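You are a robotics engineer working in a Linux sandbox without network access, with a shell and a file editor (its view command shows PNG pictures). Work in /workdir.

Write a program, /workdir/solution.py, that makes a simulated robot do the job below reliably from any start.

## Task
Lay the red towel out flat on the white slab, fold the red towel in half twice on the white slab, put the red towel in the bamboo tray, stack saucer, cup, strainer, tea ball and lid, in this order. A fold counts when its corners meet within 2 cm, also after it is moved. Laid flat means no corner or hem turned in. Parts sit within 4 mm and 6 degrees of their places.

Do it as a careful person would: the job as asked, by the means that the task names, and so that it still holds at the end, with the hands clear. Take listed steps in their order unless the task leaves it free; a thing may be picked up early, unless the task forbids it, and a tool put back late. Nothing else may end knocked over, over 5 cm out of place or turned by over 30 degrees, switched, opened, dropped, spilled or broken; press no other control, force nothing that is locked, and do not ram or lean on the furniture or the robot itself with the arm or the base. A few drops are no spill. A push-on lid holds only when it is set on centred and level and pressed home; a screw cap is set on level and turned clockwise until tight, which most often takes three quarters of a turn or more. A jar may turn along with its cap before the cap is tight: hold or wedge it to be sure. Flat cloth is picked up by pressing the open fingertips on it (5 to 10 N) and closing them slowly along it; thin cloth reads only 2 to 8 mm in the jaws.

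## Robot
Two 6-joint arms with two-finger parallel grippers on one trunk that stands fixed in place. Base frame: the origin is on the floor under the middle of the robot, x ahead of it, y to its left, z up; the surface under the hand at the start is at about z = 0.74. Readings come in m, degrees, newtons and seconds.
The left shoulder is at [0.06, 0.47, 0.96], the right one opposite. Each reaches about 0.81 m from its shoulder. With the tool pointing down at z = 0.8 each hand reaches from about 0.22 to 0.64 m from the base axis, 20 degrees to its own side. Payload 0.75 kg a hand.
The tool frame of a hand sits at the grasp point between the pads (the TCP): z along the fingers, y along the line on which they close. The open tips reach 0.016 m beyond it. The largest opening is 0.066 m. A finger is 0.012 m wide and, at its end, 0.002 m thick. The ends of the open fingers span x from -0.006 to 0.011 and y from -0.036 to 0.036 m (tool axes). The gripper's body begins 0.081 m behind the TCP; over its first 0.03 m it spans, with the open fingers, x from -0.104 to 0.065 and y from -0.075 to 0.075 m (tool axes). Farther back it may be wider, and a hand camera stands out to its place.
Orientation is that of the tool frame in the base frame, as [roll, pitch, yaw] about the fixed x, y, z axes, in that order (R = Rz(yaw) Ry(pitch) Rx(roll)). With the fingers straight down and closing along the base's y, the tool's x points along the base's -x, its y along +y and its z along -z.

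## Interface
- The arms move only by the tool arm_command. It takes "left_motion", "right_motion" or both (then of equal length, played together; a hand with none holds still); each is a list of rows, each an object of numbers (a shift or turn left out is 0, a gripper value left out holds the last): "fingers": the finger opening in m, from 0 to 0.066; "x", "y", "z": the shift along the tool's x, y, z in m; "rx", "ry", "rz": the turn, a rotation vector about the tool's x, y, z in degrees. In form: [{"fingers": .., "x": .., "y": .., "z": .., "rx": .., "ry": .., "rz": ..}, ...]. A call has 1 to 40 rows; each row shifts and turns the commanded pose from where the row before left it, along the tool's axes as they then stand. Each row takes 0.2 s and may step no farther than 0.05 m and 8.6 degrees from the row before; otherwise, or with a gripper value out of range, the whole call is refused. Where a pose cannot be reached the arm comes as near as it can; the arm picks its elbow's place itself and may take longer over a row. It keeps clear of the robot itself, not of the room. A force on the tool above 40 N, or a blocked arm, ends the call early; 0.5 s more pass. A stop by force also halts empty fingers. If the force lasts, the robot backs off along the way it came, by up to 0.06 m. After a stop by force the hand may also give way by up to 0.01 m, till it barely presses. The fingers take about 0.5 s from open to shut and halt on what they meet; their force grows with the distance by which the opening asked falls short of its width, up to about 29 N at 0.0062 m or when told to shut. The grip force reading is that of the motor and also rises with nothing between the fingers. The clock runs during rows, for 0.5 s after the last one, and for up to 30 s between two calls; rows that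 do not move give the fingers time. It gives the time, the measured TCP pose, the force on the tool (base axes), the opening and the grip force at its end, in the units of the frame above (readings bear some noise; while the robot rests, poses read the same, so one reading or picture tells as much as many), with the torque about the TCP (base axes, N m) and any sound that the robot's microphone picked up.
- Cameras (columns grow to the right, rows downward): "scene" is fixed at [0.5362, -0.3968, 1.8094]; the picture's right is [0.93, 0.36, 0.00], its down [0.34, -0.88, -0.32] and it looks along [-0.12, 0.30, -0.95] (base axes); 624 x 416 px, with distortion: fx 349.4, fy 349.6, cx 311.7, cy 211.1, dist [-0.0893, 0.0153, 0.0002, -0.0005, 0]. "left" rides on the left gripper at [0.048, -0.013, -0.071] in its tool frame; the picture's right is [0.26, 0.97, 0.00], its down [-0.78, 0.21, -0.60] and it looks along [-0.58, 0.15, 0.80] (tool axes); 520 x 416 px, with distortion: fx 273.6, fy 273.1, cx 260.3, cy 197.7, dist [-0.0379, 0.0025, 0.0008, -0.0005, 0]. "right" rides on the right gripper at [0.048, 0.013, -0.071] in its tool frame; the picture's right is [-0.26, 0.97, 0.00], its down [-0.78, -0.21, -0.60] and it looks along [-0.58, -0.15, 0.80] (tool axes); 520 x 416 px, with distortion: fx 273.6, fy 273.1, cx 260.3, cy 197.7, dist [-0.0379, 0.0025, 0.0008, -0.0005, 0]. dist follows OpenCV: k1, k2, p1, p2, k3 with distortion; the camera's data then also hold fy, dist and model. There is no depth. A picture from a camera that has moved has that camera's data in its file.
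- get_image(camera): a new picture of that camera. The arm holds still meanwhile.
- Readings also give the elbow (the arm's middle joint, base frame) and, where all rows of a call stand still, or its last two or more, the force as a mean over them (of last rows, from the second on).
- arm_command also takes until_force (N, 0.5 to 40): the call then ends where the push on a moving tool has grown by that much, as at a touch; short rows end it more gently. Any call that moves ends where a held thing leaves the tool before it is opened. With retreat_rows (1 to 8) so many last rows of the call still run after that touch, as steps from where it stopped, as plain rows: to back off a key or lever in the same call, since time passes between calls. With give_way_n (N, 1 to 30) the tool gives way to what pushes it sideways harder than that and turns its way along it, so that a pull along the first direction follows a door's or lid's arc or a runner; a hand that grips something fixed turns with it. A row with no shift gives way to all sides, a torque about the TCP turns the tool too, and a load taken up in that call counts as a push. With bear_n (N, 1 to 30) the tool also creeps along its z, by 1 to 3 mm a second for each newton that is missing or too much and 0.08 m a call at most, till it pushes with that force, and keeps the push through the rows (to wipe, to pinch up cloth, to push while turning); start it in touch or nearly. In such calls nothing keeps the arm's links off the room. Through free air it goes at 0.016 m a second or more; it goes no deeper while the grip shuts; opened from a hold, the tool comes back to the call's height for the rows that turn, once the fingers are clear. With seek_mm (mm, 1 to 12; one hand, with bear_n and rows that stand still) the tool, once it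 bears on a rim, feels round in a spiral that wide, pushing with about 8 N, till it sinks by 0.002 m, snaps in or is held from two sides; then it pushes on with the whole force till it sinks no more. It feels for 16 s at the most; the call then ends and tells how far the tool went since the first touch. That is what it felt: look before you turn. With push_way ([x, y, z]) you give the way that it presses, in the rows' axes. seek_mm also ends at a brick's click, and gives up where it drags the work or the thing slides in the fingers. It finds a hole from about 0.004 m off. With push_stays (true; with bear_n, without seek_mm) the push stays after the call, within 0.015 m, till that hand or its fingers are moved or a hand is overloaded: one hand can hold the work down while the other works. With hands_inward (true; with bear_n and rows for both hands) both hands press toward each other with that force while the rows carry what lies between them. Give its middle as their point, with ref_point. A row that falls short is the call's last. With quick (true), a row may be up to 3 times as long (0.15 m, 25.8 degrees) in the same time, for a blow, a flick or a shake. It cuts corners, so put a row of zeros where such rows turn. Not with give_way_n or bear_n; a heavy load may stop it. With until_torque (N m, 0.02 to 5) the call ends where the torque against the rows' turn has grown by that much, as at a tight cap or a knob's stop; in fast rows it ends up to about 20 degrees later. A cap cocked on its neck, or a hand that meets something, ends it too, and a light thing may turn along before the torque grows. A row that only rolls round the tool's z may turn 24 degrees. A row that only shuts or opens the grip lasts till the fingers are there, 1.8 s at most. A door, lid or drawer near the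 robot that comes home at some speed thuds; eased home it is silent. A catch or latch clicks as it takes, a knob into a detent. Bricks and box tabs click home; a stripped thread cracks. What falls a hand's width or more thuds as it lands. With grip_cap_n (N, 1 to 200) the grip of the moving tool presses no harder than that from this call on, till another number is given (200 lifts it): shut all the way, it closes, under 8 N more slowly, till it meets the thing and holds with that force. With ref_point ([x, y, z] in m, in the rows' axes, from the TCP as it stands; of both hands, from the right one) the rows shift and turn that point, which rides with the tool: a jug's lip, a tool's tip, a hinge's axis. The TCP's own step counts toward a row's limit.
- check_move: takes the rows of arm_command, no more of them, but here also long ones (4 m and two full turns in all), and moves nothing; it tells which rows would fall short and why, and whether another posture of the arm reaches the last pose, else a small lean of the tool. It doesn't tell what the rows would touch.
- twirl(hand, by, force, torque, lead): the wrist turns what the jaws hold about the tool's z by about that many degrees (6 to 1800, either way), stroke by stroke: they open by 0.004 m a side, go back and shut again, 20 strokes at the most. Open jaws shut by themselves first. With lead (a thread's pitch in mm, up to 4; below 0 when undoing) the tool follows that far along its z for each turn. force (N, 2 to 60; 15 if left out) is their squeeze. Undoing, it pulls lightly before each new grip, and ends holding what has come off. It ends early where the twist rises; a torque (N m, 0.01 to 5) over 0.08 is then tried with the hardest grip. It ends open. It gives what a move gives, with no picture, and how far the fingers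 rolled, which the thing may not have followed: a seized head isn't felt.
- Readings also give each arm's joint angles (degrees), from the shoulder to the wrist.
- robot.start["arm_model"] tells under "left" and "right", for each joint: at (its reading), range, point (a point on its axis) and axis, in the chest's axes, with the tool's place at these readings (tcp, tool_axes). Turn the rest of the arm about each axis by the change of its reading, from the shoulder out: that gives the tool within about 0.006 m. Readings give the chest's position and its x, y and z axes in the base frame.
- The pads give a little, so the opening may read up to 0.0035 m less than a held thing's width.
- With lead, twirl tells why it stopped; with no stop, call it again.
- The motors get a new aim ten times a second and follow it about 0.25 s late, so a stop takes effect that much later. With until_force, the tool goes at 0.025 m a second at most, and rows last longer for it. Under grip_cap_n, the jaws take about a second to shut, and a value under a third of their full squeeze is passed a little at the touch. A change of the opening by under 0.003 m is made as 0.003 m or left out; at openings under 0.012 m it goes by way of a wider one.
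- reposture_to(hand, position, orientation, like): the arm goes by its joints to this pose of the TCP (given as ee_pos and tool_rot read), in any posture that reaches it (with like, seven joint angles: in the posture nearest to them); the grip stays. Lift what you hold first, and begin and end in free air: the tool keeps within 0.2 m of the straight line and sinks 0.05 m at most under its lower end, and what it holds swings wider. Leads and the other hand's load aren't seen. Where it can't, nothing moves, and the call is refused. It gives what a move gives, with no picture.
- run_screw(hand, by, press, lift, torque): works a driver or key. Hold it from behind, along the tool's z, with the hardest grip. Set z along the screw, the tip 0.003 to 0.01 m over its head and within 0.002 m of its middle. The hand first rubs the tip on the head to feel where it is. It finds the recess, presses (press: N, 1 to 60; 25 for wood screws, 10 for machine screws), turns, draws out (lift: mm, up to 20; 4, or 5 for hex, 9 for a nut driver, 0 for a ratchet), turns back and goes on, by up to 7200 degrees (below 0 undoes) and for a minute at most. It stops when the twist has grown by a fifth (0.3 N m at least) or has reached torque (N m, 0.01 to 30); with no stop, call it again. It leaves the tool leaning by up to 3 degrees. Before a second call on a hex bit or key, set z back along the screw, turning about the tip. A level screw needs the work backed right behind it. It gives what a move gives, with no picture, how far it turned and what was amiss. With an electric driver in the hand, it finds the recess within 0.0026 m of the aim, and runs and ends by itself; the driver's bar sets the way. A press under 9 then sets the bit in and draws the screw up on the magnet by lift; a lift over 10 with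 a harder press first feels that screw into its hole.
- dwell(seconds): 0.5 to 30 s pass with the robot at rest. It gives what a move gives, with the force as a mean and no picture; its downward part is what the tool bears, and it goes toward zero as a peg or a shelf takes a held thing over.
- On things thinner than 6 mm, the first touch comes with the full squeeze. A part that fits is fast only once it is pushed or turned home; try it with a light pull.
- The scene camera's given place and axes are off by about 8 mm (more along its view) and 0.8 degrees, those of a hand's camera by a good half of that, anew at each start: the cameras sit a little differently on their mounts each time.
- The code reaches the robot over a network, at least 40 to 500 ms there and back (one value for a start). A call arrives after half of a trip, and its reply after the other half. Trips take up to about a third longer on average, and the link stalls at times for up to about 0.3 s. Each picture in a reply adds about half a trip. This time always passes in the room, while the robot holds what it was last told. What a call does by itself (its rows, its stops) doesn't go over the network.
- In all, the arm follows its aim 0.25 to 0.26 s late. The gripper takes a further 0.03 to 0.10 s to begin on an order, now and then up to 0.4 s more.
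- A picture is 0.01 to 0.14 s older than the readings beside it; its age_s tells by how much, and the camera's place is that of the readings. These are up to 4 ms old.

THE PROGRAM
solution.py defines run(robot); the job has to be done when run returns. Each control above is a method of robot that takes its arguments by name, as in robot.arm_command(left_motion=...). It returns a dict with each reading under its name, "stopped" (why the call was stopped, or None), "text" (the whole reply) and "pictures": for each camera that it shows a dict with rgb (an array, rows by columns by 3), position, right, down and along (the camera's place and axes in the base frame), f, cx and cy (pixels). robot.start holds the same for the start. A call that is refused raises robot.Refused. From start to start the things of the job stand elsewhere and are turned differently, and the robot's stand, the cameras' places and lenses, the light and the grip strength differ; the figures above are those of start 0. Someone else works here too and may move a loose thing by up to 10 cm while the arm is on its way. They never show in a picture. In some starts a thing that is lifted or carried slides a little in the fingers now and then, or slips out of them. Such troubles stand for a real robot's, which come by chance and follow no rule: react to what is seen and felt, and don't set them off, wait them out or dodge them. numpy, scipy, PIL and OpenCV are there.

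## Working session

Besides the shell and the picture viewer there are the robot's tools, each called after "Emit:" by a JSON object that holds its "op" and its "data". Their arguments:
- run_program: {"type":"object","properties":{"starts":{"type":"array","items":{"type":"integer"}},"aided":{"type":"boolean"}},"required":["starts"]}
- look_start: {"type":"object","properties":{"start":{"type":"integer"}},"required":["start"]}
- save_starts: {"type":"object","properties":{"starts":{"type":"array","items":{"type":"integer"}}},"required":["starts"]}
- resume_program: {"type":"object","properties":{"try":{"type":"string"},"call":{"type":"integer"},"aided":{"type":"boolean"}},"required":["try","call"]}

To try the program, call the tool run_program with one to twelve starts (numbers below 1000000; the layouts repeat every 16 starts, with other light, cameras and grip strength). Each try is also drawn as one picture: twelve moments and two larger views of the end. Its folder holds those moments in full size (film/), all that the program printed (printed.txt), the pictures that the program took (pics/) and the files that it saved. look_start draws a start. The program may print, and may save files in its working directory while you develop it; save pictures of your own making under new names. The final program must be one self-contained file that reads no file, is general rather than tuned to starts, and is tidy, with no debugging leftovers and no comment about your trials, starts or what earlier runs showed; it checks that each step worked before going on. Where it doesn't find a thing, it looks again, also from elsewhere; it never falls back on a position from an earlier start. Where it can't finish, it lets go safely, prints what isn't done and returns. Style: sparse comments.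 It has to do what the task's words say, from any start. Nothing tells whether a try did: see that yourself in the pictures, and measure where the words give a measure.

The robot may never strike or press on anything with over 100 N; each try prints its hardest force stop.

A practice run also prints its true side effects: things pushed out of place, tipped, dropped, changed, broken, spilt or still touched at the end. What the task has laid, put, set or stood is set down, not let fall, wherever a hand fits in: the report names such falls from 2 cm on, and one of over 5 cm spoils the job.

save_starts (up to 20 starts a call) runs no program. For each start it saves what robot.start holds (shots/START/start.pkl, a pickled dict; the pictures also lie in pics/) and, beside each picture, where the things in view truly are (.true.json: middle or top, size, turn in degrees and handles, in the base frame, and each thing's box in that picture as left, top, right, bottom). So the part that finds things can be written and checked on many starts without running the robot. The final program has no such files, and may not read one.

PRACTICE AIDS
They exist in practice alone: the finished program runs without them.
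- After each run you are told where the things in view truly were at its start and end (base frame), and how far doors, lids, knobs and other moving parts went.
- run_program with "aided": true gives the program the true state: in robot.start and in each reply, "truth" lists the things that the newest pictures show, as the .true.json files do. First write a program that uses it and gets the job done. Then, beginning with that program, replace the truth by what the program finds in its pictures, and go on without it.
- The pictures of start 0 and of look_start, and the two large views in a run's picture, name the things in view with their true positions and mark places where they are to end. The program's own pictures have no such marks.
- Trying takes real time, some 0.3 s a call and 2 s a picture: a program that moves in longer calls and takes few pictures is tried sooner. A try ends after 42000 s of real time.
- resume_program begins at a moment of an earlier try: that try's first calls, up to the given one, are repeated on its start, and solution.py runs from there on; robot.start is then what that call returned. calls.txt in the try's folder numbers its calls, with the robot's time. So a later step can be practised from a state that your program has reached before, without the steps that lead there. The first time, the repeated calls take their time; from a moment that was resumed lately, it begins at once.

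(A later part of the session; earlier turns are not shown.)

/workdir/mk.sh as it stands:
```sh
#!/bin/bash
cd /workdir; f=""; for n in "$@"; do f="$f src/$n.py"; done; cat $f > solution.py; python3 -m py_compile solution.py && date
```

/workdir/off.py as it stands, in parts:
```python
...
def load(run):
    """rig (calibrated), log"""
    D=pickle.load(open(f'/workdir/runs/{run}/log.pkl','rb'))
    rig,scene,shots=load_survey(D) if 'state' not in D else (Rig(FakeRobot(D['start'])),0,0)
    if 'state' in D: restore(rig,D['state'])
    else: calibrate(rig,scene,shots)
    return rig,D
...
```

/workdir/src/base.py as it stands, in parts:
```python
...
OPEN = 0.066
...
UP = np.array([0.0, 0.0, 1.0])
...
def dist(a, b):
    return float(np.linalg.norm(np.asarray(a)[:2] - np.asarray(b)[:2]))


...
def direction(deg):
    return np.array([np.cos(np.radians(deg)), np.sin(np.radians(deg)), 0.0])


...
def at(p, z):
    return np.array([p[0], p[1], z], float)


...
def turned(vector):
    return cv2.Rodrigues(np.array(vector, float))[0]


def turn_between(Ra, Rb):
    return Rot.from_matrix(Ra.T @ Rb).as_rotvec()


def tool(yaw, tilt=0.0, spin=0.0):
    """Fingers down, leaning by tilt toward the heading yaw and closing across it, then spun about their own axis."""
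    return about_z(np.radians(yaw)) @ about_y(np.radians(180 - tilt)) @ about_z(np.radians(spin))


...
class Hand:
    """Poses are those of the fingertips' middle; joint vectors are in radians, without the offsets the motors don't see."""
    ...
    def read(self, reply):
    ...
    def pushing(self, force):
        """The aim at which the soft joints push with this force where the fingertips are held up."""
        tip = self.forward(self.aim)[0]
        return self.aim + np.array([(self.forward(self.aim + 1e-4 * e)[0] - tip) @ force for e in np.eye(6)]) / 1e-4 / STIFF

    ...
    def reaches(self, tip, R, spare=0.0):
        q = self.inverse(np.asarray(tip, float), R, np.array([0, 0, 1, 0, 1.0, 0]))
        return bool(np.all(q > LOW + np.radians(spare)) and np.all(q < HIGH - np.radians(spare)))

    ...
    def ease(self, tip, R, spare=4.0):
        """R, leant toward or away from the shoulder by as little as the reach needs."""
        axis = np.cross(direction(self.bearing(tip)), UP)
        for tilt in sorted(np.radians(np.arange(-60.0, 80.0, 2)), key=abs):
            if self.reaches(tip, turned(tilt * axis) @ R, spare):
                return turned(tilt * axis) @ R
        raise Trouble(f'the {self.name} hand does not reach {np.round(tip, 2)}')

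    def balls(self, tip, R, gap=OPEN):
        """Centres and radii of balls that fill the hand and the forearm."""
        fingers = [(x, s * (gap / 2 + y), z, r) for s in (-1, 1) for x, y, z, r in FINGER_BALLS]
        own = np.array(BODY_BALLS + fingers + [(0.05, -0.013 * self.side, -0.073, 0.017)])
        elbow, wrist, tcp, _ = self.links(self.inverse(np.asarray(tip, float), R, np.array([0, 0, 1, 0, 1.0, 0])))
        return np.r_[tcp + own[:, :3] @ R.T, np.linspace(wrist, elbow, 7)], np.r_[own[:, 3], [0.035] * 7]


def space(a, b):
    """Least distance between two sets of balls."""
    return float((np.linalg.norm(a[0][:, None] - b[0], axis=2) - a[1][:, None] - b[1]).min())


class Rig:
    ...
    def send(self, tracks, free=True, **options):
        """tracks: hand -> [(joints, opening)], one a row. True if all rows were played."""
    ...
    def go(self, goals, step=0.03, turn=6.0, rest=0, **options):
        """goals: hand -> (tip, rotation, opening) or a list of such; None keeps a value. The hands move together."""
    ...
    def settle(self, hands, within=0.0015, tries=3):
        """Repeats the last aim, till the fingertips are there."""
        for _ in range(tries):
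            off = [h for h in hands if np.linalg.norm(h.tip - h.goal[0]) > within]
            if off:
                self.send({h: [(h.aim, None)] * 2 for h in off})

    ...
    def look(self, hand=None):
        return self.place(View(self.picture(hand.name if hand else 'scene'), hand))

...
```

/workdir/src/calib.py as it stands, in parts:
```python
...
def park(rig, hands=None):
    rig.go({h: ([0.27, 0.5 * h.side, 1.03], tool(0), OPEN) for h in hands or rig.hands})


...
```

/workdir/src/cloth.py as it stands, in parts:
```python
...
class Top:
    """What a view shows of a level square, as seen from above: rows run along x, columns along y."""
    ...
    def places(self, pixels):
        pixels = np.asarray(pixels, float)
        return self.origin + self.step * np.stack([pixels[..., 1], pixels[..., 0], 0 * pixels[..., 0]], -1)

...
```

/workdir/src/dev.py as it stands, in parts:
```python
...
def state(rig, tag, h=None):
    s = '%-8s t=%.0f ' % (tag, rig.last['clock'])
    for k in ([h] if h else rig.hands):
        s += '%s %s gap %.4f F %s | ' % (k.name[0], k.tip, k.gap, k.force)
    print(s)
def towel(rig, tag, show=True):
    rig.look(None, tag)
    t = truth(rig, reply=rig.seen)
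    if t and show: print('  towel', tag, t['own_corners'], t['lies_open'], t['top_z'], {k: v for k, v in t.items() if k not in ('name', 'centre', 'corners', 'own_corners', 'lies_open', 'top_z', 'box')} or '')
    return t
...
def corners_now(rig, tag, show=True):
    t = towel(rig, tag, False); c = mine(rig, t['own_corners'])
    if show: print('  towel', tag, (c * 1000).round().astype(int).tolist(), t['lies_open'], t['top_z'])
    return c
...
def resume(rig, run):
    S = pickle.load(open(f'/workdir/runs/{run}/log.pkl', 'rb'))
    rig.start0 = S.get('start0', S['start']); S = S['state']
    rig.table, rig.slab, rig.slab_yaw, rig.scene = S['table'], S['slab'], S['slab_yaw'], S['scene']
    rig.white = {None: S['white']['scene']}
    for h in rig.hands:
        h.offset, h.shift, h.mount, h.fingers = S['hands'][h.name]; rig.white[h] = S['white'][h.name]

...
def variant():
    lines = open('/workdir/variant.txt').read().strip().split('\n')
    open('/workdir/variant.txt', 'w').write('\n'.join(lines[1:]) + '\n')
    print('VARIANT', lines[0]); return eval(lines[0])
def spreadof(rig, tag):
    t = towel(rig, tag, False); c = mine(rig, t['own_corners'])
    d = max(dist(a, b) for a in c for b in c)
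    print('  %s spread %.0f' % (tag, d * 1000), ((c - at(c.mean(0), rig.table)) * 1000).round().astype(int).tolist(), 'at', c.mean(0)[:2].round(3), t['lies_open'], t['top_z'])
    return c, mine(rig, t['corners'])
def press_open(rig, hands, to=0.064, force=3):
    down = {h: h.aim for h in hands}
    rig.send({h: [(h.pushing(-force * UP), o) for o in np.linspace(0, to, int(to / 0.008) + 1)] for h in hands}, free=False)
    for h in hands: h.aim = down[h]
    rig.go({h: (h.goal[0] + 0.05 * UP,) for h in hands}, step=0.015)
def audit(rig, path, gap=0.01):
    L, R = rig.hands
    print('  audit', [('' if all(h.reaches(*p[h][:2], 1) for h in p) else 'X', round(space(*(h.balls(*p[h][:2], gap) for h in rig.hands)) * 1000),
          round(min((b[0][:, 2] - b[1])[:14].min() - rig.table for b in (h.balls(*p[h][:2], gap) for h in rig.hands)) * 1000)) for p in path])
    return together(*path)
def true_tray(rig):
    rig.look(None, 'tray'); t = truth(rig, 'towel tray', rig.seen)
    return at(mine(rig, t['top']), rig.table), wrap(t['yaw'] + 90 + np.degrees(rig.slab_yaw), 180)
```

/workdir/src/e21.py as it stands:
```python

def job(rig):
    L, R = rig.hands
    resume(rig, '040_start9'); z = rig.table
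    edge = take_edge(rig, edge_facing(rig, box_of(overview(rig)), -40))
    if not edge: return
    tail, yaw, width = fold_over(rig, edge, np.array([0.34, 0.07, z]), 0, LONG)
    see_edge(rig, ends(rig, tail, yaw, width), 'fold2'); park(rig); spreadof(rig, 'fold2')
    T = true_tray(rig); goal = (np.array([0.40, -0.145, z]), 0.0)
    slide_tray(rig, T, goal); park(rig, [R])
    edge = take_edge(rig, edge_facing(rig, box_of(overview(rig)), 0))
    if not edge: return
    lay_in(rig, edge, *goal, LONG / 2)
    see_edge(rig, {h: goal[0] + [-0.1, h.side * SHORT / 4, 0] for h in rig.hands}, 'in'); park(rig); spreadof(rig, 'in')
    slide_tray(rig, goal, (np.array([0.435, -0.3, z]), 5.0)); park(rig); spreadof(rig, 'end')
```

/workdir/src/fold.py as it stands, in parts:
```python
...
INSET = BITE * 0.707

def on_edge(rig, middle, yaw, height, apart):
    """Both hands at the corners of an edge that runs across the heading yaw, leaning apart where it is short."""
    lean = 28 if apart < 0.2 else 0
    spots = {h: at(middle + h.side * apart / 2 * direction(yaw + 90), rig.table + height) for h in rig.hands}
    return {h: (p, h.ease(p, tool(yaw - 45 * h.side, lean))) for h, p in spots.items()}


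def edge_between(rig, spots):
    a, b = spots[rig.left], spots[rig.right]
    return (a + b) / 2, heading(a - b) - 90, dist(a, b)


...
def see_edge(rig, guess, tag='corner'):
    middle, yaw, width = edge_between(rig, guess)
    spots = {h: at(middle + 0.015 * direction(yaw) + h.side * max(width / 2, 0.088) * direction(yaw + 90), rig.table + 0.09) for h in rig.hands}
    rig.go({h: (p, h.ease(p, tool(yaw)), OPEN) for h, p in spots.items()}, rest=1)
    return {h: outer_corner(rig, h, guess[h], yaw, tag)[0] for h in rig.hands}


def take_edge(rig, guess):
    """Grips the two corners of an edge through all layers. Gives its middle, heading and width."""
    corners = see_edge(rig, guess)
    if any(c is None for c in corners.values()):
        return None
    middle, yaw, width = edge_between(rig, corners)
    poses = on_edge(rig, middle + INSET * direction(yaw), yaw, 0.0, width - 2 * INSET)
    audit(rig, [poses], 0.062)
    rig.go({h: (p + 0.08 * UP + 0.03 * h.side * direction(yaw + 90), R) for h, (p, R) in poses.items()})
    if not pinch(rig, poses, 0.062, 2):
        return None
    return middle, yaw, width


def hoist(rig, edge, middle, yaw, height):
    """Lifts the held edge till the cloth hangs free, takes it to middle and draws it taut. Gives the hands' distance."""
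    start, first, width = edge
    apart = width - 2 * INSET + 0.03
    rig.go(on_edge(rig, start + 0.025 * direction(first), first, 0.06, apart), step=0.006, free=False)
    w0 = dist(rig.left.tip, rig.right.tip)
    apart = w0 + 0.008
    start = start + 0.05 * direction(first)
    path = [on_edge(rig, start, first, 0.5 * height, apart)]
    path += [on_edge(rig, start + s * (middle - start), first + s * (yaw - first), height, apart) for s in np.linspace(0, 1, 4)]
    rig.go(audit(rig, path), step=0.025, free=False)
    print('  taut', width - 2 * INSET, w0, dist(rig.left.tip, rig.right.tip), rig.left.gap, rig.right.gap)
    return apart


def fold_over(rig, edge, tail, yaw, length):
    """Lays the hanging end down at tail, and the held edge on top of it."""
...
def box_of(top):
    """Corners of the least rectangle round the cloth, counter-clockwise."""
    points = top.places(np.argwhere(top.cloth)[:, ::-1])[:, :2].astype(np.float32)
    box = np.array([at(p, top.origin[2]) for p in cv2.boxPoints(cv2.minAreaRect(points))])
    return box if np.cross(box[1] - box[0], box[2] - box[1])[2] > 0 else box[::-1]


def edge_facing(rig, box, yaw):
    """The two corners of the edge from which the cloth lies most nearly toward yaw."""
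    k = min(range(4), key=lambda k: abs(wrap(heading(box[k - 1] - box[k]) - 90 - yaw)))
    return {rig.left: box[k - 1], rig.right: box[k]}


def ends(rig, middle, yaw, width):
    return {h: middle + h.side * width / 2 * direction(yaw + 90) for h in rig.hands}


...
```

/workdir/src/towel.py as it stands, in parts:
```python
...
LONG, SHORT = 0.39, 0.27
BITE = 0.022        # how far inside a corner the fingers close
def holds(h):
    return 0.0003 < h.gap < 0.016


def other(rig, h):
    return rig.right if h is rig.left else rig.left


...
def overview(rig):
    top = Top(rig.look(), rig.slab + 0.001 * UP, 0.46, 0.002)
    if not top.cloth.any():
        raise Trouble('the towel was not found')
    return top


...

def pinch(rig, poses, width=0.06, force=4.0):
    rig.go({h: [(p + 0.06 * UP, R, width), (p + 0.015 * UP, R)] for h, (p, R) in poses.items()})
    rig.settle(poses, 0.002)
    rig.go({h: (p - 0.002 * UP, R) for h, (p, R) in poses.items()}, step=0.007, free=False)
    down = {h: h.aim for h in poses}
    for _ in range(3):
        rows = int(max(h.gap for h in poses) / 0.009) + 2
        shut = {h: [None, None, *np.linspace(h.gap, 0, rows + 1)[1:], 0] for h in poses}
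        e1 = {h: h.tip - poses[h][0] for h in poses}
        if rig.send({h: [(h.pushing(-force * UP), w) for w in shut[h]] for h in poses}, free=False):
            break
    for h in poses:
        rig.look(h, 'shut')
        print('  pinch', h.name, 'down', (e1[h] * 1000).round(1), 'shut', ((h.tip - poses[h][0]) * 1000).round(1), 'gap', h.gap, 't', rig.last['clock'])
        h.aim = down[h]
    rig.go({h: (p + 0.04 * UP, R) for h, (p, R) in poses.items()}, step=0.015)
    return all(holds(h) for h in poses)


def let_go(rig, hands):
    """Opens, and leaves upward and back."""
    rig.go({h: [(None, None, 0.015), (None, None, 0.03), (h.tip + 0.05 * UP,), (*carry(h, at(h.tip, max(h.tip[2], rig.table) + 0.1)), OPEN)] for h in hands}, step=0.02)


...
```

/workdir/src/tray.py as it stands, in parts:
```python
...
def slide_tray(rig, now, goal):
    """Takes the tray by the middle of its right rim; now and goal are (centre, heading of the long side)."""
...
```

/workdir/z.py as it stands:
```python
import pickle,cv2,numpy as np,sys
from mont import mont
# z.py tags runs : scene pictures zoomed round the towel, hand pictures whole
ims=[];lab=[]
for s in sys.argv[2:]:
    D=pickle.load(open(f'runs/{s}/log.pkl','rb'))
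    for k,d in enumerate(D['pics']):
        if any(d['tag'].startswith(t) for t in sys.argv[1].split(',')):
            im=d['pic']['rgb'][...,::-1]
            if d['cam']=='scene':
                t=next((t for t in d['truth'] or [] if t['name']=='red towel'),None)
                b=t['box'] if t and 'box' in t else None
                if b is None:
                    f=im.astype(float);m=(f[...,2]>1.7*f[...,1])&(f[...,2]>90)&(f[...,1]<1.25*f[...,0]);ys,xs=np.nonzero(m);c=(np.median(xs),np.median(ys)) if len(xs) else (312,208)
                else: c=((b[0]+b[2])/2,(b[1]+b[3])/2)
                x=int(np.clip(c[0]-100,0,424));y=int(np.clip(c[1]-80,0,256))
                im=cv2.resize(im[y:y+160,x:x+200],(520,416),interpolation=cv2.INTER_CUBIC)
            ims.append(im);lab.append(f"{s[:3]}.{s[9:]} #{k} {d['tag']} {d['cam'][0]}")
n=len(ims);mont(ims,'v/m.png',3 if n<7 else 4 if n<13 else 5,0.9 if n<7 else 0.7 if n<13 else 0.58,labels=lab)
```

```bash
cd /workdir && python3 - <<'EOF'
import re
s=open('src/towel.py').read()
a=s.index("def pinch("); b=s.index("def let_go")
s=s[:a]+'''def pinch(rig, poses, width=OPEN, force=1.0):
    """Gathers the cloth with the fingertips on the table, eases off to shut them, and lifts a little."""
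    rig.go({h: [(p + 0.05 * UP, R, width), (p + 0.012 * UP, R)] for h, (p, R) in poses.items()})
    rig.settle(poses, 0.002)
    rig.go({h: (p - 0.002 * UP, R) for h, (p, R) in poses.items()}, step=0.005, free=False)
    down = {h: h.aim for h in poses}
    e1 = {h: h.tip - poses[h][0] for h in poses}
    for _ in range(3):
        rows = int(max(h.gap for h in poses) / 0.009) + 1
        if rig.send({h: [(h.pushing(-force * UP), w) for w in [None, *np.linspace(h.gap, 0.014, rows + 1)[1:]]] for h in poses}, free=False):
            break
    for _ in range(3):
        if rig.send({h: [(down[h], 0)] * 2 for h in poses}, free=False):
            break
    for h in poses:
        rig.look(h, 'shut')
        print('  pinch', h.name, 'down', (e1[h] * 1000).round(1), 'shut', ((h.tip - poses[h][0]) * 1000).round(1), 'gap', h.gap, rig.last[h.name + '_grip_force'], 't', rig.last['clock'])
    return all(holds(h) for h in poses)


'''+s[b:]
open('src/towel.py','w').write(s)

s=open('src/fold.py').read()
a=s.index("def on_edge("); b=s.index("def edge_between")
s=s[:a]+'''def on_edge(rig, middle, yaw, height, apart):
    """Both hands at the corners of an edge that runs across the heading yaw, leaning apart where it is short."""
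    lean, turn = (30, 60) if apart < 0.2 else (0, 45)
    spots = {h: at(middle + h.side * apart / 2 * direction(yaw + 90), rig.table + height) for h in rig.hands}
    return {h: (p, h.ease(p, tool(yaw - turn * h.side, lean))) for h, p in spots.items()}


'''+s[b:]
a=s.index("def hoist(")
s=s[:a]+'''def square_corner(top, guess, inward):
    """The tightest right angle round the cloth near guess: its point, and the heading of its middle line."""
    spots = top.places(np.argwhere(top.cloth)[:, ::-1]) - guess
    best = (0, None, None)
    for yaw in inward + np.arange(-30, 31, 3):
        axes = np.array([direction(yaw - 45), direction(yaw + 45)])
        local, corner = spots @ axes.T, np.zeros(2)
        for _ in range(3):
            near = np.all(local < corner + 0.04, 1)
            if near.sum() >= 100:
                corner = np.percentile(local[near], 0.3, axis=0)
        if near.sum() > max(best[0], 100):
            best = (near.sum(), guess + corner @ axes, yaw)
    return best[1:]


def take_corner(rig, h, guess, inward, bite=0.025):
    """Pinches all layers of a corner with upright fingers."""
    rig.go({h: (at(guess + 0.015 * direction(inward), rig.table + 0.08), tool(inward), OPEN)}, rest=1)
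    top = Top(rig.look(h, 'corner'), at(guess, rig.table + 0.002), 0.1, 0.0008)
    point, yaw = square_corner(top, guess, inward)
    print('    corner', h.name, point, yaw - inward)
    if point is None:
        return None
    p = at(point + bite * direction(yaw), rig.table)
    print('    room', [round(1000 * space(h.balls(p + k * UP, tool(yaw)), other(rig, h).balls(*other(rig, h).pose, 0.003))) for k in (0, 0.08)])
    return point if pinch(rig, {h: (p, h.ease(p, tool(yaw), 1))}) else None


def take_short_edge(rig, guess, first):
    """As take_edge, one hand after the other: the first leans away to make room."""
    middle, yaw, width = edge_between(rig, guess)
    second = other(rig, first)
    rig.go({h: (at(guess[h] + 0.03 * h.side * direction(yaw + 90) * (1 if h is first else 5), rig.table + 0.15), tool(yaw - 45 * h.side)) for h in rig.hands})
    if take_corner(rig, first, guess[first], yaw - 45 * first.side) is None:
        return None
    p = at(first.tip, rig.table + 0.008)
    rig.go({first: [(p,), (p, first.ease(p, tool(yaw - 70 * first.side, 42)))]}, step=0.008)
    if take_corner(rig, second, guess[second], yaw - 45 * second.side) is None:
        return None
    return edge_between(rig, {h: at(h.tip, rig.table) for h in rig.hands})[0] - INSET * direction(yaw), yaw, width


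'''+s[a:]
s=s.replace("""    apart = width - 2 * INSET + 0.03
    rig.go(on_edge(rig, start + 0.025 * direction(first), first, 0.06, apart), step=0.006, free=False)""","""    apart = width - 2 * INSET + 0.02
    rig.go(on_edge(rig, start + INSET * direction(first), first, 0.02, dist(rig.left.tip, rig.right.tip)), step=0.01)
    rig.go(on_edge(rig, start + 0.025 * direction(first), first, 0.06, apart), step=0.006, free=False)
    corners_now(rig, 'lifted')
    for h in rig.hands: rig.look(h, 'lifted')""")
open('src/fold.py','w').write(s)
s=open('src/e21.py').read()
s=s.replace("take_edge(rig, edge_facing(rig, box_of(overview(rig)), -40))","take_short_edge(rig, edge_facing(rig, box_of(overview(rig)), -40), R)").replace("take_edge(rig, edge_facing(rig, box_of(overview(rig)), 0))","take_short_edge(rig, edge_facing(rig, box_of(overview(rig)), 0), R)")
open('src/e21.py','w').write(s)
EOF
cat > t1.py <<'EOF'
import pickle,numpy as np
exec(open('src/base.py').read())
S=pickle.load(open('shots/9/start.pkl','rb'))
L,R=Hand('left',S),Hand('right',S)
z=0.74
for turn in (45,60,75,90):
  print(turn,[ (lean,round(1000*space(*(h.balls(np.array([0.36,0.07+h.side*0.047,z]),tool(-turn*h.side,lean),0.003) for h in (L,R))))) for lean in (24,28,32,36)])
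# transition from (vertical, leaning) to symmetric
for s in np.linspace(0,1,5):
    Ra=tool(70,42)@turned(s*turn_between(tool(70,42),tool(60,30))); Rb=tool(-45)@turned(s*turn_between(tool(-45),tool(-60,30)))
    print(round(1000*space(R.balls(np.array([0.36,0.025,z+0.008]),Ra,0.003),L.balls(np.array([0.36,0.115,z]),Rb,0.003))),end=' ')
EOF
python3 t1.py; ./mk.sh base cam calib cloth dev towel tray fold e21
```

```text
45 [(24, -6), (28, 9), (32, 25), (36, 40)]
60 [(24, -15), (28, 4), (32, 23), (36, 42)]
75 [(24, -20), (28, 1), (32, 22), (36, 43)]
90 [(24, -22), (28, 0), (32, 22), (36, 44)]
29 15 7 5 10 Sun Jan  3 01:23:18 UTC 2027
```

```bash
cd /workdir && python3 - <<'EOF'
s=open('src/fold.py').read()
s=s.replace("(30, 60) if apart","(32, 55) if apart")
s=s.replace("""        return None
    return edge_between(rig, {h: at(h.tip""","""        return None
    p = at(second.tip, rig.table + 0.008)
    rig.go({second: [(p,), (p, second.ease(p, tool(yaw - 55 * second.side, 32)))]}, step=0.008)
    return edge_between(rig, {h: at(h.tip""")
open('src/fold.py','w').write(s)
EOF
./mk.sh base cam calib cloth dev towel tray fold e21
```

```text
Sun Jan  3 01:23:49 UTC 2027
```

Emit:
{"op": "resume_program", "data": {"try": "040_start9", "call": 177, "aided": true}}

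```text
start 9: the program ran to its end; ended at 350 s after 42 calls; force stops 0; side effects: towel tray was pushed out of place; tea towel is still touched; picture: runs/044_start9/film.png
truly, at the start (base frame, m): red towel middle [0.563, 0.052, 0.76], its own corners [[0.603, 0.163, 0.741], [0.512, 0.047, 0.741], [0.54, -0.07, 0.741], [0.663, 0.089, 0.741]], 22% lying open; white slab top [0.448, -0.02, 0.74], turned -90.0 degrees; towel tray top [0.435, -0.298, 0.746], turned -84.0 degrees; green saucer middle [0.303, 0.278, 0.757], turned -137.0 degrees; green tea cup middle [0.668, 0.216, 0.773], turned -141.0 degrees; tea strainer middle [0.464, 0.261, 0.771], turned 169.0 degrees; pressed tea ball middle [0.53, 0.27, 0.762], turned -87.0 degrees; green cup lid middle [0.551, 0.357, 0.766], turned -88.0 degrees; bamboo tray middle [0.435, -0.298, 0.751], turned -84.0 degrees
truly, at the end (base frame, m): red towel middle [0.434, 0.071, 0.767], its own corners [[0.377, 0.035, 0.745], [0.317, 0.024, 0.792], [0.314, 0.014, 0.793], [0.417, -0.011, 0.748]], 26% lying open; white slab top [0.448, -0.02, 0.74], turned -90.0 degrees; towel tray top [0.423, -0.419, 0.746], turned -91.0 degrees; green saucer middle [0.303, 0.278, 0.757], turned -137.0 degrees; green tea cup middle [0.668, 0.216, 0.773], turned -141.0 degrees; tea strainer middle [0.464, 0.261, 0.771], turned 169.0 degrees; pressed tea ball middle [0.53, 0.27, 0.762], turned -87.0 degrees; green cup lid middle [0.551, 0.357, 0.766], turned -88.0 degrees; tea board middle [0.415, 0.309, 0.747], turned -86.0 degrees
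    corner right [0.2955 0.0206 0.7402] 0.0
    room [145, 97]
  pinch right down [1.1 3.8 1.7] shut [3.1 2.1 1.2] gap 0.0031 27.8 t 307.4
    corner left [0.3447 0.1057 0.7402] 24.0
    room [15, -11]
  pinch left down [-0.1 -2.6  1.5] shut [ -6.9 -13.2   4.4] gap 0.0027 27.9 t 323.2
  towel lifted [[563, -191, 740], [285, 0, 813], [276, -6, 813], [561, -192, 743]] 0.37 0.846
  audit [('', 2, 273), ('', 7, 478), ('', 2, 481), ('', 2, 481), ('', 2, 481)]
  taut 0.10834501690710227 0.0641795302541862 0.06417897976255411 0.0025 0.003
  towel hang [[287, 44, 821], [273, 36, 1165], [270, 28, 1164], [271, 7, 852]] 0.06 1.195
  audit [('', 2, 441), ('', 2, 411), ('', 2, 355), ('', 14, 249), ('', 2, 227), ('', 2, 190)]
!! call not played 341.3 None ['right hand out of reach, approached as far as the arm can: row 22 (row 22: the arm is stretched; short by 0.009 m and 0.0 degrees)']
  towel over [[400, 39, 740], [542, 25, 940], [539, 17, 939], [425, -10, 745]] 0.24 0.972
TROUBLE no tail
```

```bash
cd /workdir && python3 z.py corner,hang,over,down,fold2,in,end,lifted 044_start9
```

```text
(no output)
```

View /workdir/v/m.png

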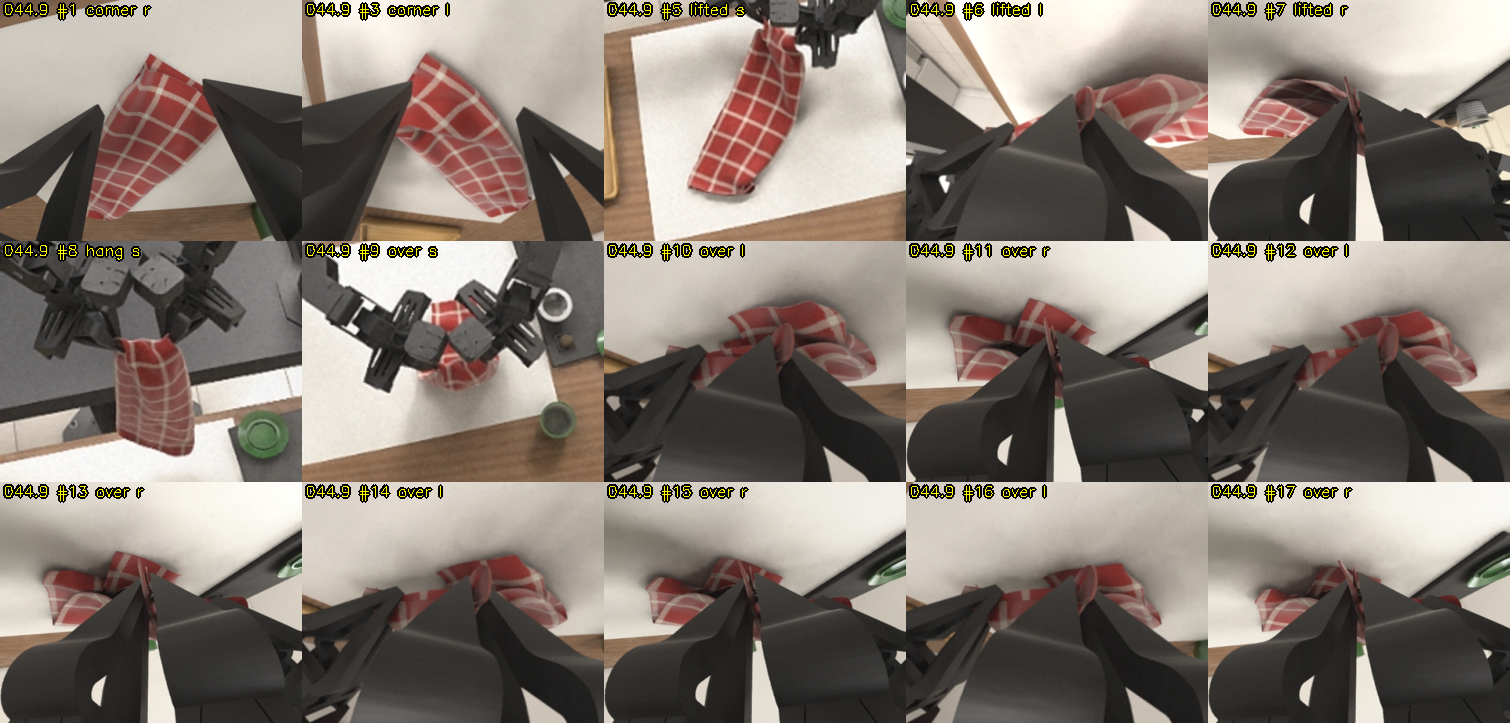

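```bash
cd /workdir && cat > src/e23.py <<'EOF'

def job(rig):
    L, R = rig.hands
    resume(rig, '040_start9'); z = rig.table; V = variant()
    c = see_edge(rig, edge_facing(rig, box_of(overview(rig)), -40))
    m, yaw, w = edge_between(rig, c)
    rig.go({L: ([0.33, 0.3, 0.9], tool(-60, 30))})
    h = R; way = direction(yaw)
    p = at(m + (V['from'] + 0.032) * way + V['side'] * direction(yaw + 90), z + V['z'])
    Rt = tool(yaw + 90) @ turned([np.radians(V['roll']), 0, 0])
    print('finger z', [(p + Rt @ [0, s * 0.032, 0] - m) @ np.array([way, UP]).T for s in (-1, 1)])
    pinch(rig, {h: (p, Rt)}, 0.064, V['f'])
    rig.go({h: (p + 0.06 * UP + 0.02 * way, tool(yaw + 90))}, step=0.01)
    corners_now(rig, 'lifted'); rig.look(L, 'lifted'); rig.look(R, 'lifted'); state(rig, 'lifted')
    q = at(p + 0.05 * way, z + 0.2); tail = np.array([0.34, 0.0, z]); drop = LONG - 0.05
    def P(x, height, y=0.0):
        p = at(tail + [x, y, 0], z + height); return p, h.ease(p, tool(90))
    rig.go({h: [(q,), (at(q, z + 0.4), h.ease(at(q, z + 0.4), tool(yaw + 90))), P(-0.03, 0.4)]}, step=0.025, rest=3)
    rig.go({L: ([0.36, 0.25, 0.92], tool(-80, 60))})
    corners_now(rig, 'hang'); rig.look(L, 'hang')
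    park(rig, [L])
    rig.go({h: [P(s * drop, k * drop) for s, k in [(-0.19, 1.0), (0.03, 0.92), (0.3, 0.77), (0.58, 0.51), (0.37, 0.43), (0.22, 0.33)]]}, step=0.02)
    corners_now(rig, 'over'); rig.look(R, 'over')
    c = corners_now(rig, 'x', False); t = (c[0] + c[3]) / 2 - tail
    rig.go({h: [P(t[0] + 0.06, 0.05, t[1] + SHORT / 4), P(t[0] + 0.04, 0.02, t[1] + SHORT / 4), P(t[0] + V['from'] + 0.032, 0.007, t[1] + SHORT / 4)]}, step=0.01)
    corners_now(rig, 'down'); rig.look(R, 'down')
    press_open(rig, [h], 0.064, 1)
    rig.go({h: P(t[0] + 0.04, 0.12, t[1] + SHORT / 4)}); rig.look(R, 'fold2')
    park(rig); spreadof(rig, 'fold2')
EOF
printf "dict(side=0,z=0.004,roll=0,f=3,**{'from':0.012})\ndict(side=0,z=0.002,roll=4,f=3,**{'from':-0.008})\n" > variant.txt; ./mk.sh base cam calib cloth dev towel tray fold e23
```

```text
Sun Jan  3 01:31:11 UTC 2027
```

Emit:
{"op": "resume_program", "data": {"try": "040_start9", "call": 177, "aided": true}}

```text
start 9: the program ran to its end; ended at 349 s after 35 calls; force stops 0; side effects: towel tray was pushed out of place; picture: runs/045_start9/film.png
truly, at the start (base frame, m): red towel middle [0.563, 0.052, 0.76], its own corners [[0.603, 0.163, 0.741], [0.512, 0.047, 0.741], [0.54, -0.07, 0.741], [0.663, 0.089, 0.741]], 22% lying open; white slab top [0.448, -0.02, 0.74], turned -90.0 degrees; towel tray top [0.435, -0.298, 0.746], turned -84.0 degrees; green saucer middle [0.303, 0.278, 0.757], turned -137.0 degrees; green tea cup middle [0.668, 0.216, 0.773], turned -141.0 degrees; tea strainer middle [0.464, 0.261, 0.771], turned 169.0 degrees; pressed tea ball middle [0.53, 0.27, 0.762], turned -87.0 degrees; green cup lid middle [0.551, 0.357, 0.766], turned -88.0 degrees; bamboo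 tray middle [0.435, -0.298, 0.751], turned -84.0 degrees
truly, at the end (base frame, m): red towel middle [0.435, 0.005, 0.757], its own corners [[0.287, 0.036, 0.742], [0.49, 0.083, 0.741], [0.363, -0.037, 0.743], [0.363, -0.087, 0.75]], 23% lying open; white slab top [0.448, -0.02, 0.74], turned -90.0 degrees; towel tray top [0.423, -0.419, 0.746], turned -91.0 degrees; green saucer middle [0.303, 0.278, 0.757], turned -137.0 degrees; green tea cup middle [0.668, 0.216, 0.773], turned -141.0 degrees; tea strainer middle [0.464, 0.261, 0.771], turned 169.0 degrees; pressed tea ball middle [0.53, 0.27, 0.762], turned -87.0 degrees; green cup lid middle [0.551, 0.357, 0.766], turned -88.0 degrees; bamboo tray middle [0.423, -0.419, 0.751], turned -91.0 degrees; tea board middle [0.415, 0.309, 0.747], turned -86.0 degrees
VARIANT dict(side=0,z=0.004,roll=0,f=3,**{'from':0.012})
    corner left [372. 115.] True
    corner right [296.  20.] True
finger z [array([0.076, 0.004]), array([0.012, 0.004])]
  pinch right down [ 1.1  0.9 -0.7] shut [ 2.  -1.1 -1.3] gap 0.0085 24.3 t 315.0
  towel lifted [[597, -211, 740], [304, 13, 740], [337, 13, 778], [594, -211, 742]] 0.42 0.822
lifted   t=317 l [0.3288 0.2983 0.9019] gap 0.0660 F [ 5.  -3.9 -2.2] | r [0.3849 0.0279 0.8027] gap 0.0072 F [-6.  -8.1  0.2] | 
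  towel hang [[310, 8, 747], [285, 46, 957], [289, -77, 1117], [284, -62, 803]] 0.1 1.153
  towel over [[336, -8, 740], [481, 90, 740], [399, -43, 831], [348, -77, 748]] 0.21 0.877
  towel down [[337, -4, 740], [479, 88, 740], [357, -39, 747], [349, -89, 746]] 0.21 0.8
  fold2 spread 212 [[-89, 36, 2], [113, 85, 1], [-12, -36, 3], [-12, -86, 10]] at [0.376 0.002] 0.23 0.799
```

```bash
cd /workdir && python3 z.py shut,hang,over,down,fold2,in,end,lifted 045_start9
```

```text
(no output)
```

View /workdir/v/m.png

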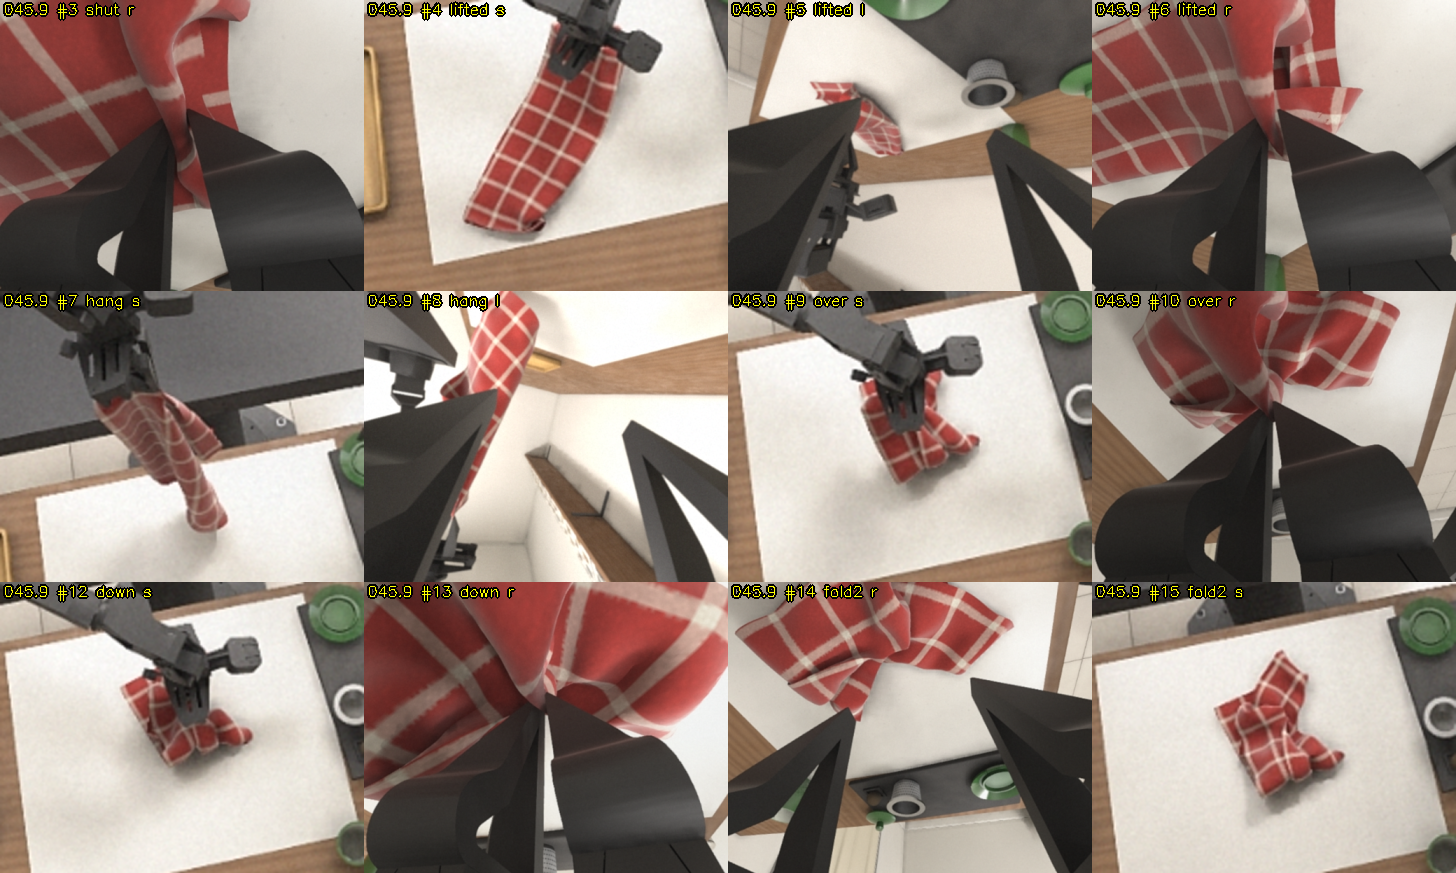

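```bash
cd /workdir; cat variant.txt
```

```text
dict(side=0,z=0.002,roll=4,f=3,**{'from':-0.008})
```

Emit:
{"op": "resume_program", "data": {"try": "040_start9", "call": 177, "aided": true}}

```text
start 9: the program ran to its end; ended at 350 s after 35 calls; force stops 0; side effects: towel tray was pushed out of place; picture: runs/046_start9/film.png
truly, at the start (base frame, m): red towel middle [0.563, 0.052, 0.76], its own corners [[0.603, 0.163, 0.741], [0.512, 0.047, 0.741], [0.54, -0.07, 0.741], [0.663, 0.089, 0.741]], 22% lying open; white slab top [0.448, -0.02, 0.74], turned -90.0 degrees; towel tray top [0.435, -0.298, 0.746], turned -84.0 degrees; green saucer middle [0.303, 0.278, 0.757], turned -137.0 degrees; green tea cup middle [0.668, 0.216, 0.773], turned -141.0 degrees; tea strainer middle [0.464, 0.261, 0.771], turned 169.0 degrees; pressed tea ball middle [0.53, 0.27, 0.762], turned -87.0 degrees; green cup lid middle [0.551, 0.357, 0.766], turned -88.0 degrees; bamboo tray middle [0.435, -0.298, 0.751], turned -84.0 degrees
truly, at the end (base frame, m): red towel middle [0.372, -0.018, 0.756], its own corners [[0.329, -0.021, 0.741], [0.467, 0.075, 0.769], [0.292, -0.009, 0.761], [0.259, -0.069, 0.746]], 22% lying open; white slab top [0.448, -0.02, 0.74], turned -90.0 degrees; towel tray top [0.423, -0.419, 0.746], turned -91.0 degrees; green saucer middle [0.303, 0.278, 0.757], turned -137.0 degrees; green tea cup middle [0.668, 0.216, 0.773], turned -141.0 degrees; tea strainer middle [0.464, 0.261, 0.771], turned 169.0 degrees; pressed tea ball middle [0.53, 0.27, 0.762], turned -87.0 degrees; green cup lid middle [0.551, 0.357, 0.766], turned -88.0 degrees; bamboo tray middle [0.423, -0.419, 0.751], turned -91.0 degrees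; tea board middle [0.415, 0.309, 0.747], turned -86.0 degrees
VARIANT dict(side=0,z=0.002,roll=4,f=3,**{'from':-0.008})
    corner left [372. 114.] True
    corner right [296.  20.] True
finger z [array([0.0559, 0.0042]), array([-0.0079, -0.0002])]
  pinch right down [-0.5 -0.9 -0. ] shut [-1.5  1.7 -0.1] gap 0.0107 25.8 t 315.1
  towel lifted [[599, -213, 740], [287, 31, 740], [307, 18, 801], [596, -212, 742]] 0.46 0.826
lifted   t=317 l [0.3268 0.2983 0.9013] gap 0.0660 F [ 6.  -3.6 -1.9] | r [0.3677 0.0397 0.7998] gap 0.0107 F [ -8.4 -13.6   0.7] | 
  towel hang [[340, -17, 740], [280, 37, 959], [273, -64, 1163], [264, -21, 773]] 0.11 1.168
  towel over [[341, -17, 740], [505, 59, 764], [364, -40, 859], [264, -47, 757]] 0.23 0.876
  towel down [[336, -18, 740], [471, 74, 767], [291, -11, 777], [260, -62, 745]] 0.2 0.798
  fold2 spread 253 [[-8, -15, 1], [129, 82, 29], [-45, -3, 21], [-77, -64, 6]] at [ 0.337 -0.004] 0.22 0.792
```

```bash
cd /workdir && python3 z.py shut,hang,over,down,fold2,in,end,lifted 046_start9
```

```text
(no output)
```

View /workdir/v/m.png

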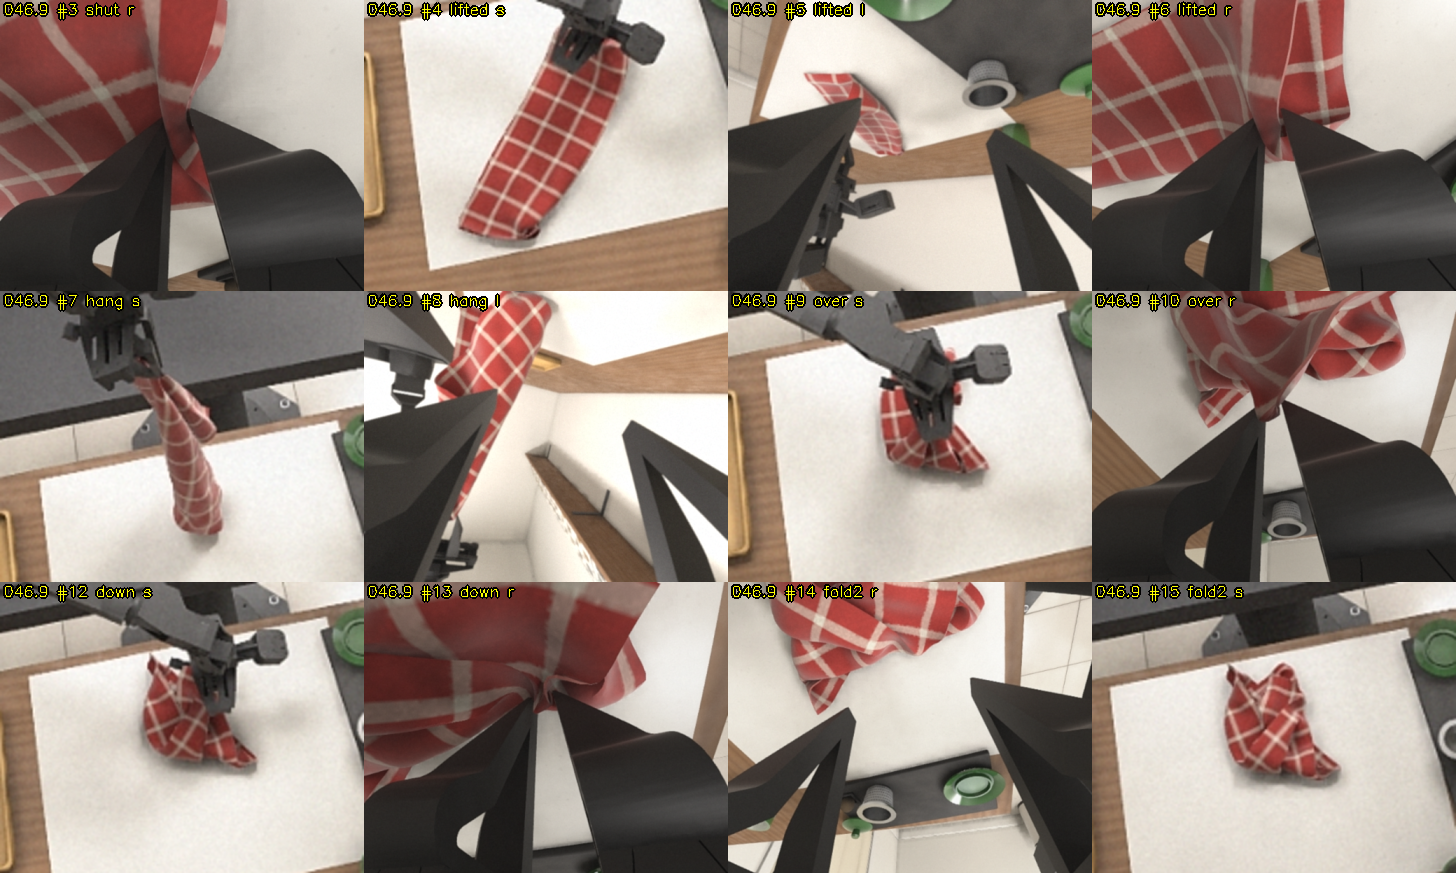

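```bash
cd /workdir && cat > t1.py <<'EOF'
import pickle,numpy as np
exec(open('src/base.py').read())
S=pickle.load(open('shots/9/start.pkl','rb'))
L,R=Hand('left',S),Hand('right',S)
z=0.74
for d in (0.16,0.13):
 for tl,tr in ((45,45),(40,40),(35,35),(30,30),(25,45),(15,45),(55,25)):
  print(d,tl,tr,[ (lean,round(1000*space(*(h.balls(np.array([0.36,h.side*d/2,z]),tool(-t*h.side,lean),0.066) for h,t in ((L,tl),(R,tr)))))) for lean in (0,4,8,12,16,20)])
print('flipped right', [(tl,tr,round(1000*space(L.balls(np.array([0.36,0.08,z]),tool(-tl)),R.balls(np.array([0.36,-0.08,z]),tool(tr-180))))) for tl in (35,45) for tr in (35,45,55)])
print('flipped both', [(tl,round(1000*space(L.balls(np.array([0.36,0.08,z]),tool(180-tl)),R.balls(np.array([0.36,-0.08,z]),tool(tl-180))))) for tl in (35,45,55)])
for r in np.arange(0.57,0.61,0.005): print(round(r,3),[L.reaches(L.shoulder*[1,1,0]+[r,0,z+h],tool(0),s) for h,s in ((0,4),(0,1),(0.05,1),(0.09,1))])
EOF
python3 t1.py
```

```text
0.16 45 45 [(0, -26), (4, -13), (8, 1), (12, 15), (16, 29), (20, 44)]
0.16 40 40 [(0, -15), (4, -3), (8, 9), (12, 22), (16, 36), (20, 49)]
0.16 35 35 [(0, -3), (4, 8), (8, 19), (12, 31), (16, 42), (20, 51)]
0.16 30 30 [(0, 5), (4, 12), (8, 20), (12, 27), (16, 35), (20, 42)]
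0.16 25 45 [(0, 1), (4, 11), (8, 21), (12, 32), (16, 44), (20, 53)]
0.16 15 45 [(0, 16), (4, 24), (8, 30), (12, 36), (16, 42), (20, 48)]
0.16 55 25 [(0, -3), (4, 6), (8, 16), (12, 27), (16, 39), (20, 52)]
0.13 45 45 [(0, -56), (4, -43), (8, -29), (12, -15), (16, -1), (20, 14)]
0.13 40 40 [(0, -45), (4, -33), (8, -21), (12, -8), (16, 6), (20, 19)]
0.13 35 35 [(0, -33), (4, -22), (8, -11), (12, 1), (16, 12), (20, 21)]
0.13 30 30 [(0, -25), (4, -18), (8, -10), (12, -3), (16, 5), (20, 12)]
0.13 25 45 [(0, -27), (4, -18), (8, -8), (12, 3), (16, 14), (20, 23)]
0.13 15 45 [(0, -13), (4, -6), (8, 1), (12, 8), (16, 14), (20, 19)]
0.13 55 25 [(0, -26), (4, -20), (8, -12), (12, -2), (16, 10), (20, 22)]
flipped right [(35, 35, 12), (35, 45, 19), (35, 55, 28), (45, 35, 16), (45, 45, 22), (45, 55, 29)]
flipped both [(35, 15), (45, 26), (55, 39)]
0.57 [True, True, True, True]
0.575 [True, True, True, True]
0.58 [True, True, True, True]
0.585 [False, True, True, True]
0.59 [False, False, True, True]
0.595 [False, False, True, False]
0.6 [False, False, False, False]
0.605 [False, False, False, False]
0.61 [False, False, False, False]
```

```bash
cd /workdir && python3 - <<'EOF'
s=open('src/fold.py').read()
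a=s.index("def on_edge("); b=s.index("def edge_between")
s=s[:a]+'''def on_edge(rig, middle, yaw, height, apart, lean=18):
    """Both hands at the corners of an edge that runs across the heading yaw. Where it is short, the left hand's motor faces out."""
    short = apart < 0.185
    spots = {h: at(middle + h.side * apart / 2 * direction(yaw + 90), rig.table + height) for h in rig.hands}
    return {h: (p, h.ease(p, tool(yaw - 45 * h.side, lean * short, 180 * (short and h is rig.left)), 1.5)) for h, p in spots.items()}


'''+s[b:]
a=s.index("def take_edge("); b=s.index("def square_corner")
s=s[:a]+'''def take_edge(rig, guess, bite=BITE):
    """Grips the two corners of an edge through all layers. Gives its middle, heading and width."""
    corners = see_edge(rig, guess)
    if any(c is None for c in corners.values()):
        return None
    middle, yaw, width = edge_between(rig, corners)
    inset = 0.707 * bite
    poses = on_edge(rig, middle + inset * direction(yaw), yaw, 0.0, width - 2 * inset, 0)
    audit(rig, [poses], 0.066)
    aside = {h: p + 0.09 * UP + 0.04 * h.side * direction(yaw + 90) for h, (p, R) in poses.items()}
    rig.go({h: [(p,), (p, h.ease(p, poses[h][1], 1))] for h, p in aside.items()}, turn=7)
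    if not pinch(rig, poses):
        return None
    return middle, yaw, width


'''+s[b:]
a=s.index("def take_corner("); b=s.index("def hoist")
s=s[:a]+s[b:]
s=s.replace("""    apart = width - 2 * INSET + 0.02
    rig.go(on_edge(rig, start + INSET * direction(first), first, 0.02, dist(rig.left.tip, rig.right.tip)), step=0.01)
""","""    apart = width - 2 * INSET + 0.01
""")
open('src/fold.py','w').write(s)
EOF
cat > src/e24.py <<'EOF'

def slide(rig, centre, yaw, goal, turn):
    """Moves the flat towel under pressed fingertips."""
    def spots(c, a, height):
        return {h: (at(c + h.side * 0.14 * direction(a + 90) + (-0.06 if h is rig.left else -0.02) * direction(a), rig.table + height), tool(a - 45 * h.side), 0.03) for h in rig.hands}
    rig.go(audit(rig, [spots(centre, yaw, 0.08), spots(centre, yaw, 0.015)]))
    rig.go(spots(centre, yaw, -0.004), step=0.006, free=False)
    rig.go(audit(rig, [spots(centre + s * (goal - centre), yaw + s * (turn - yaw), -0.004) for s in (0.33, 0.67, 1)]), step=0.01, free=False)
    state(rig, 'slid')
    rig.go(spots(goal, turn, 0.06), step=0.015)

def job(rig):
    L, R = rig.hands
    resume(rig, '019_start9'); z = rig.table
    slide_tray(rig, true_tray(rig), (np.array([0.43, -0.45, z]), 0.0)); park(rig)
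    box = box_of(overview(rig)); m, yaw, w = edge_between(rig, edge_facing(rig, box, 0))
    slide(rig, box.mean(0), yaw, np.array([0.455, -0.075, z]), 20); park(rig)
    corners_now(rig, 'slid')
    edge = take_edge(rig, edge_facing(rig, box_of(overview(rig)), -70), 0.019)
    if not edge: return
    a = 45
    tail, yaw, width = fold_over(rig, edge, np.array([0.29, -0.02, z]) + SHORT / 2 * direction(a - 90), a, LONG)
    see_edge(rig, ends(rig, tail, yaw, width), 'fold1'); park(rig); corners_now(rig, 'fold1')
EOF
./mk.sh base cam calib cloth dev towel tray fold e24
```

```text
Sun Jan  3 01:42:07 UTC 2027
```

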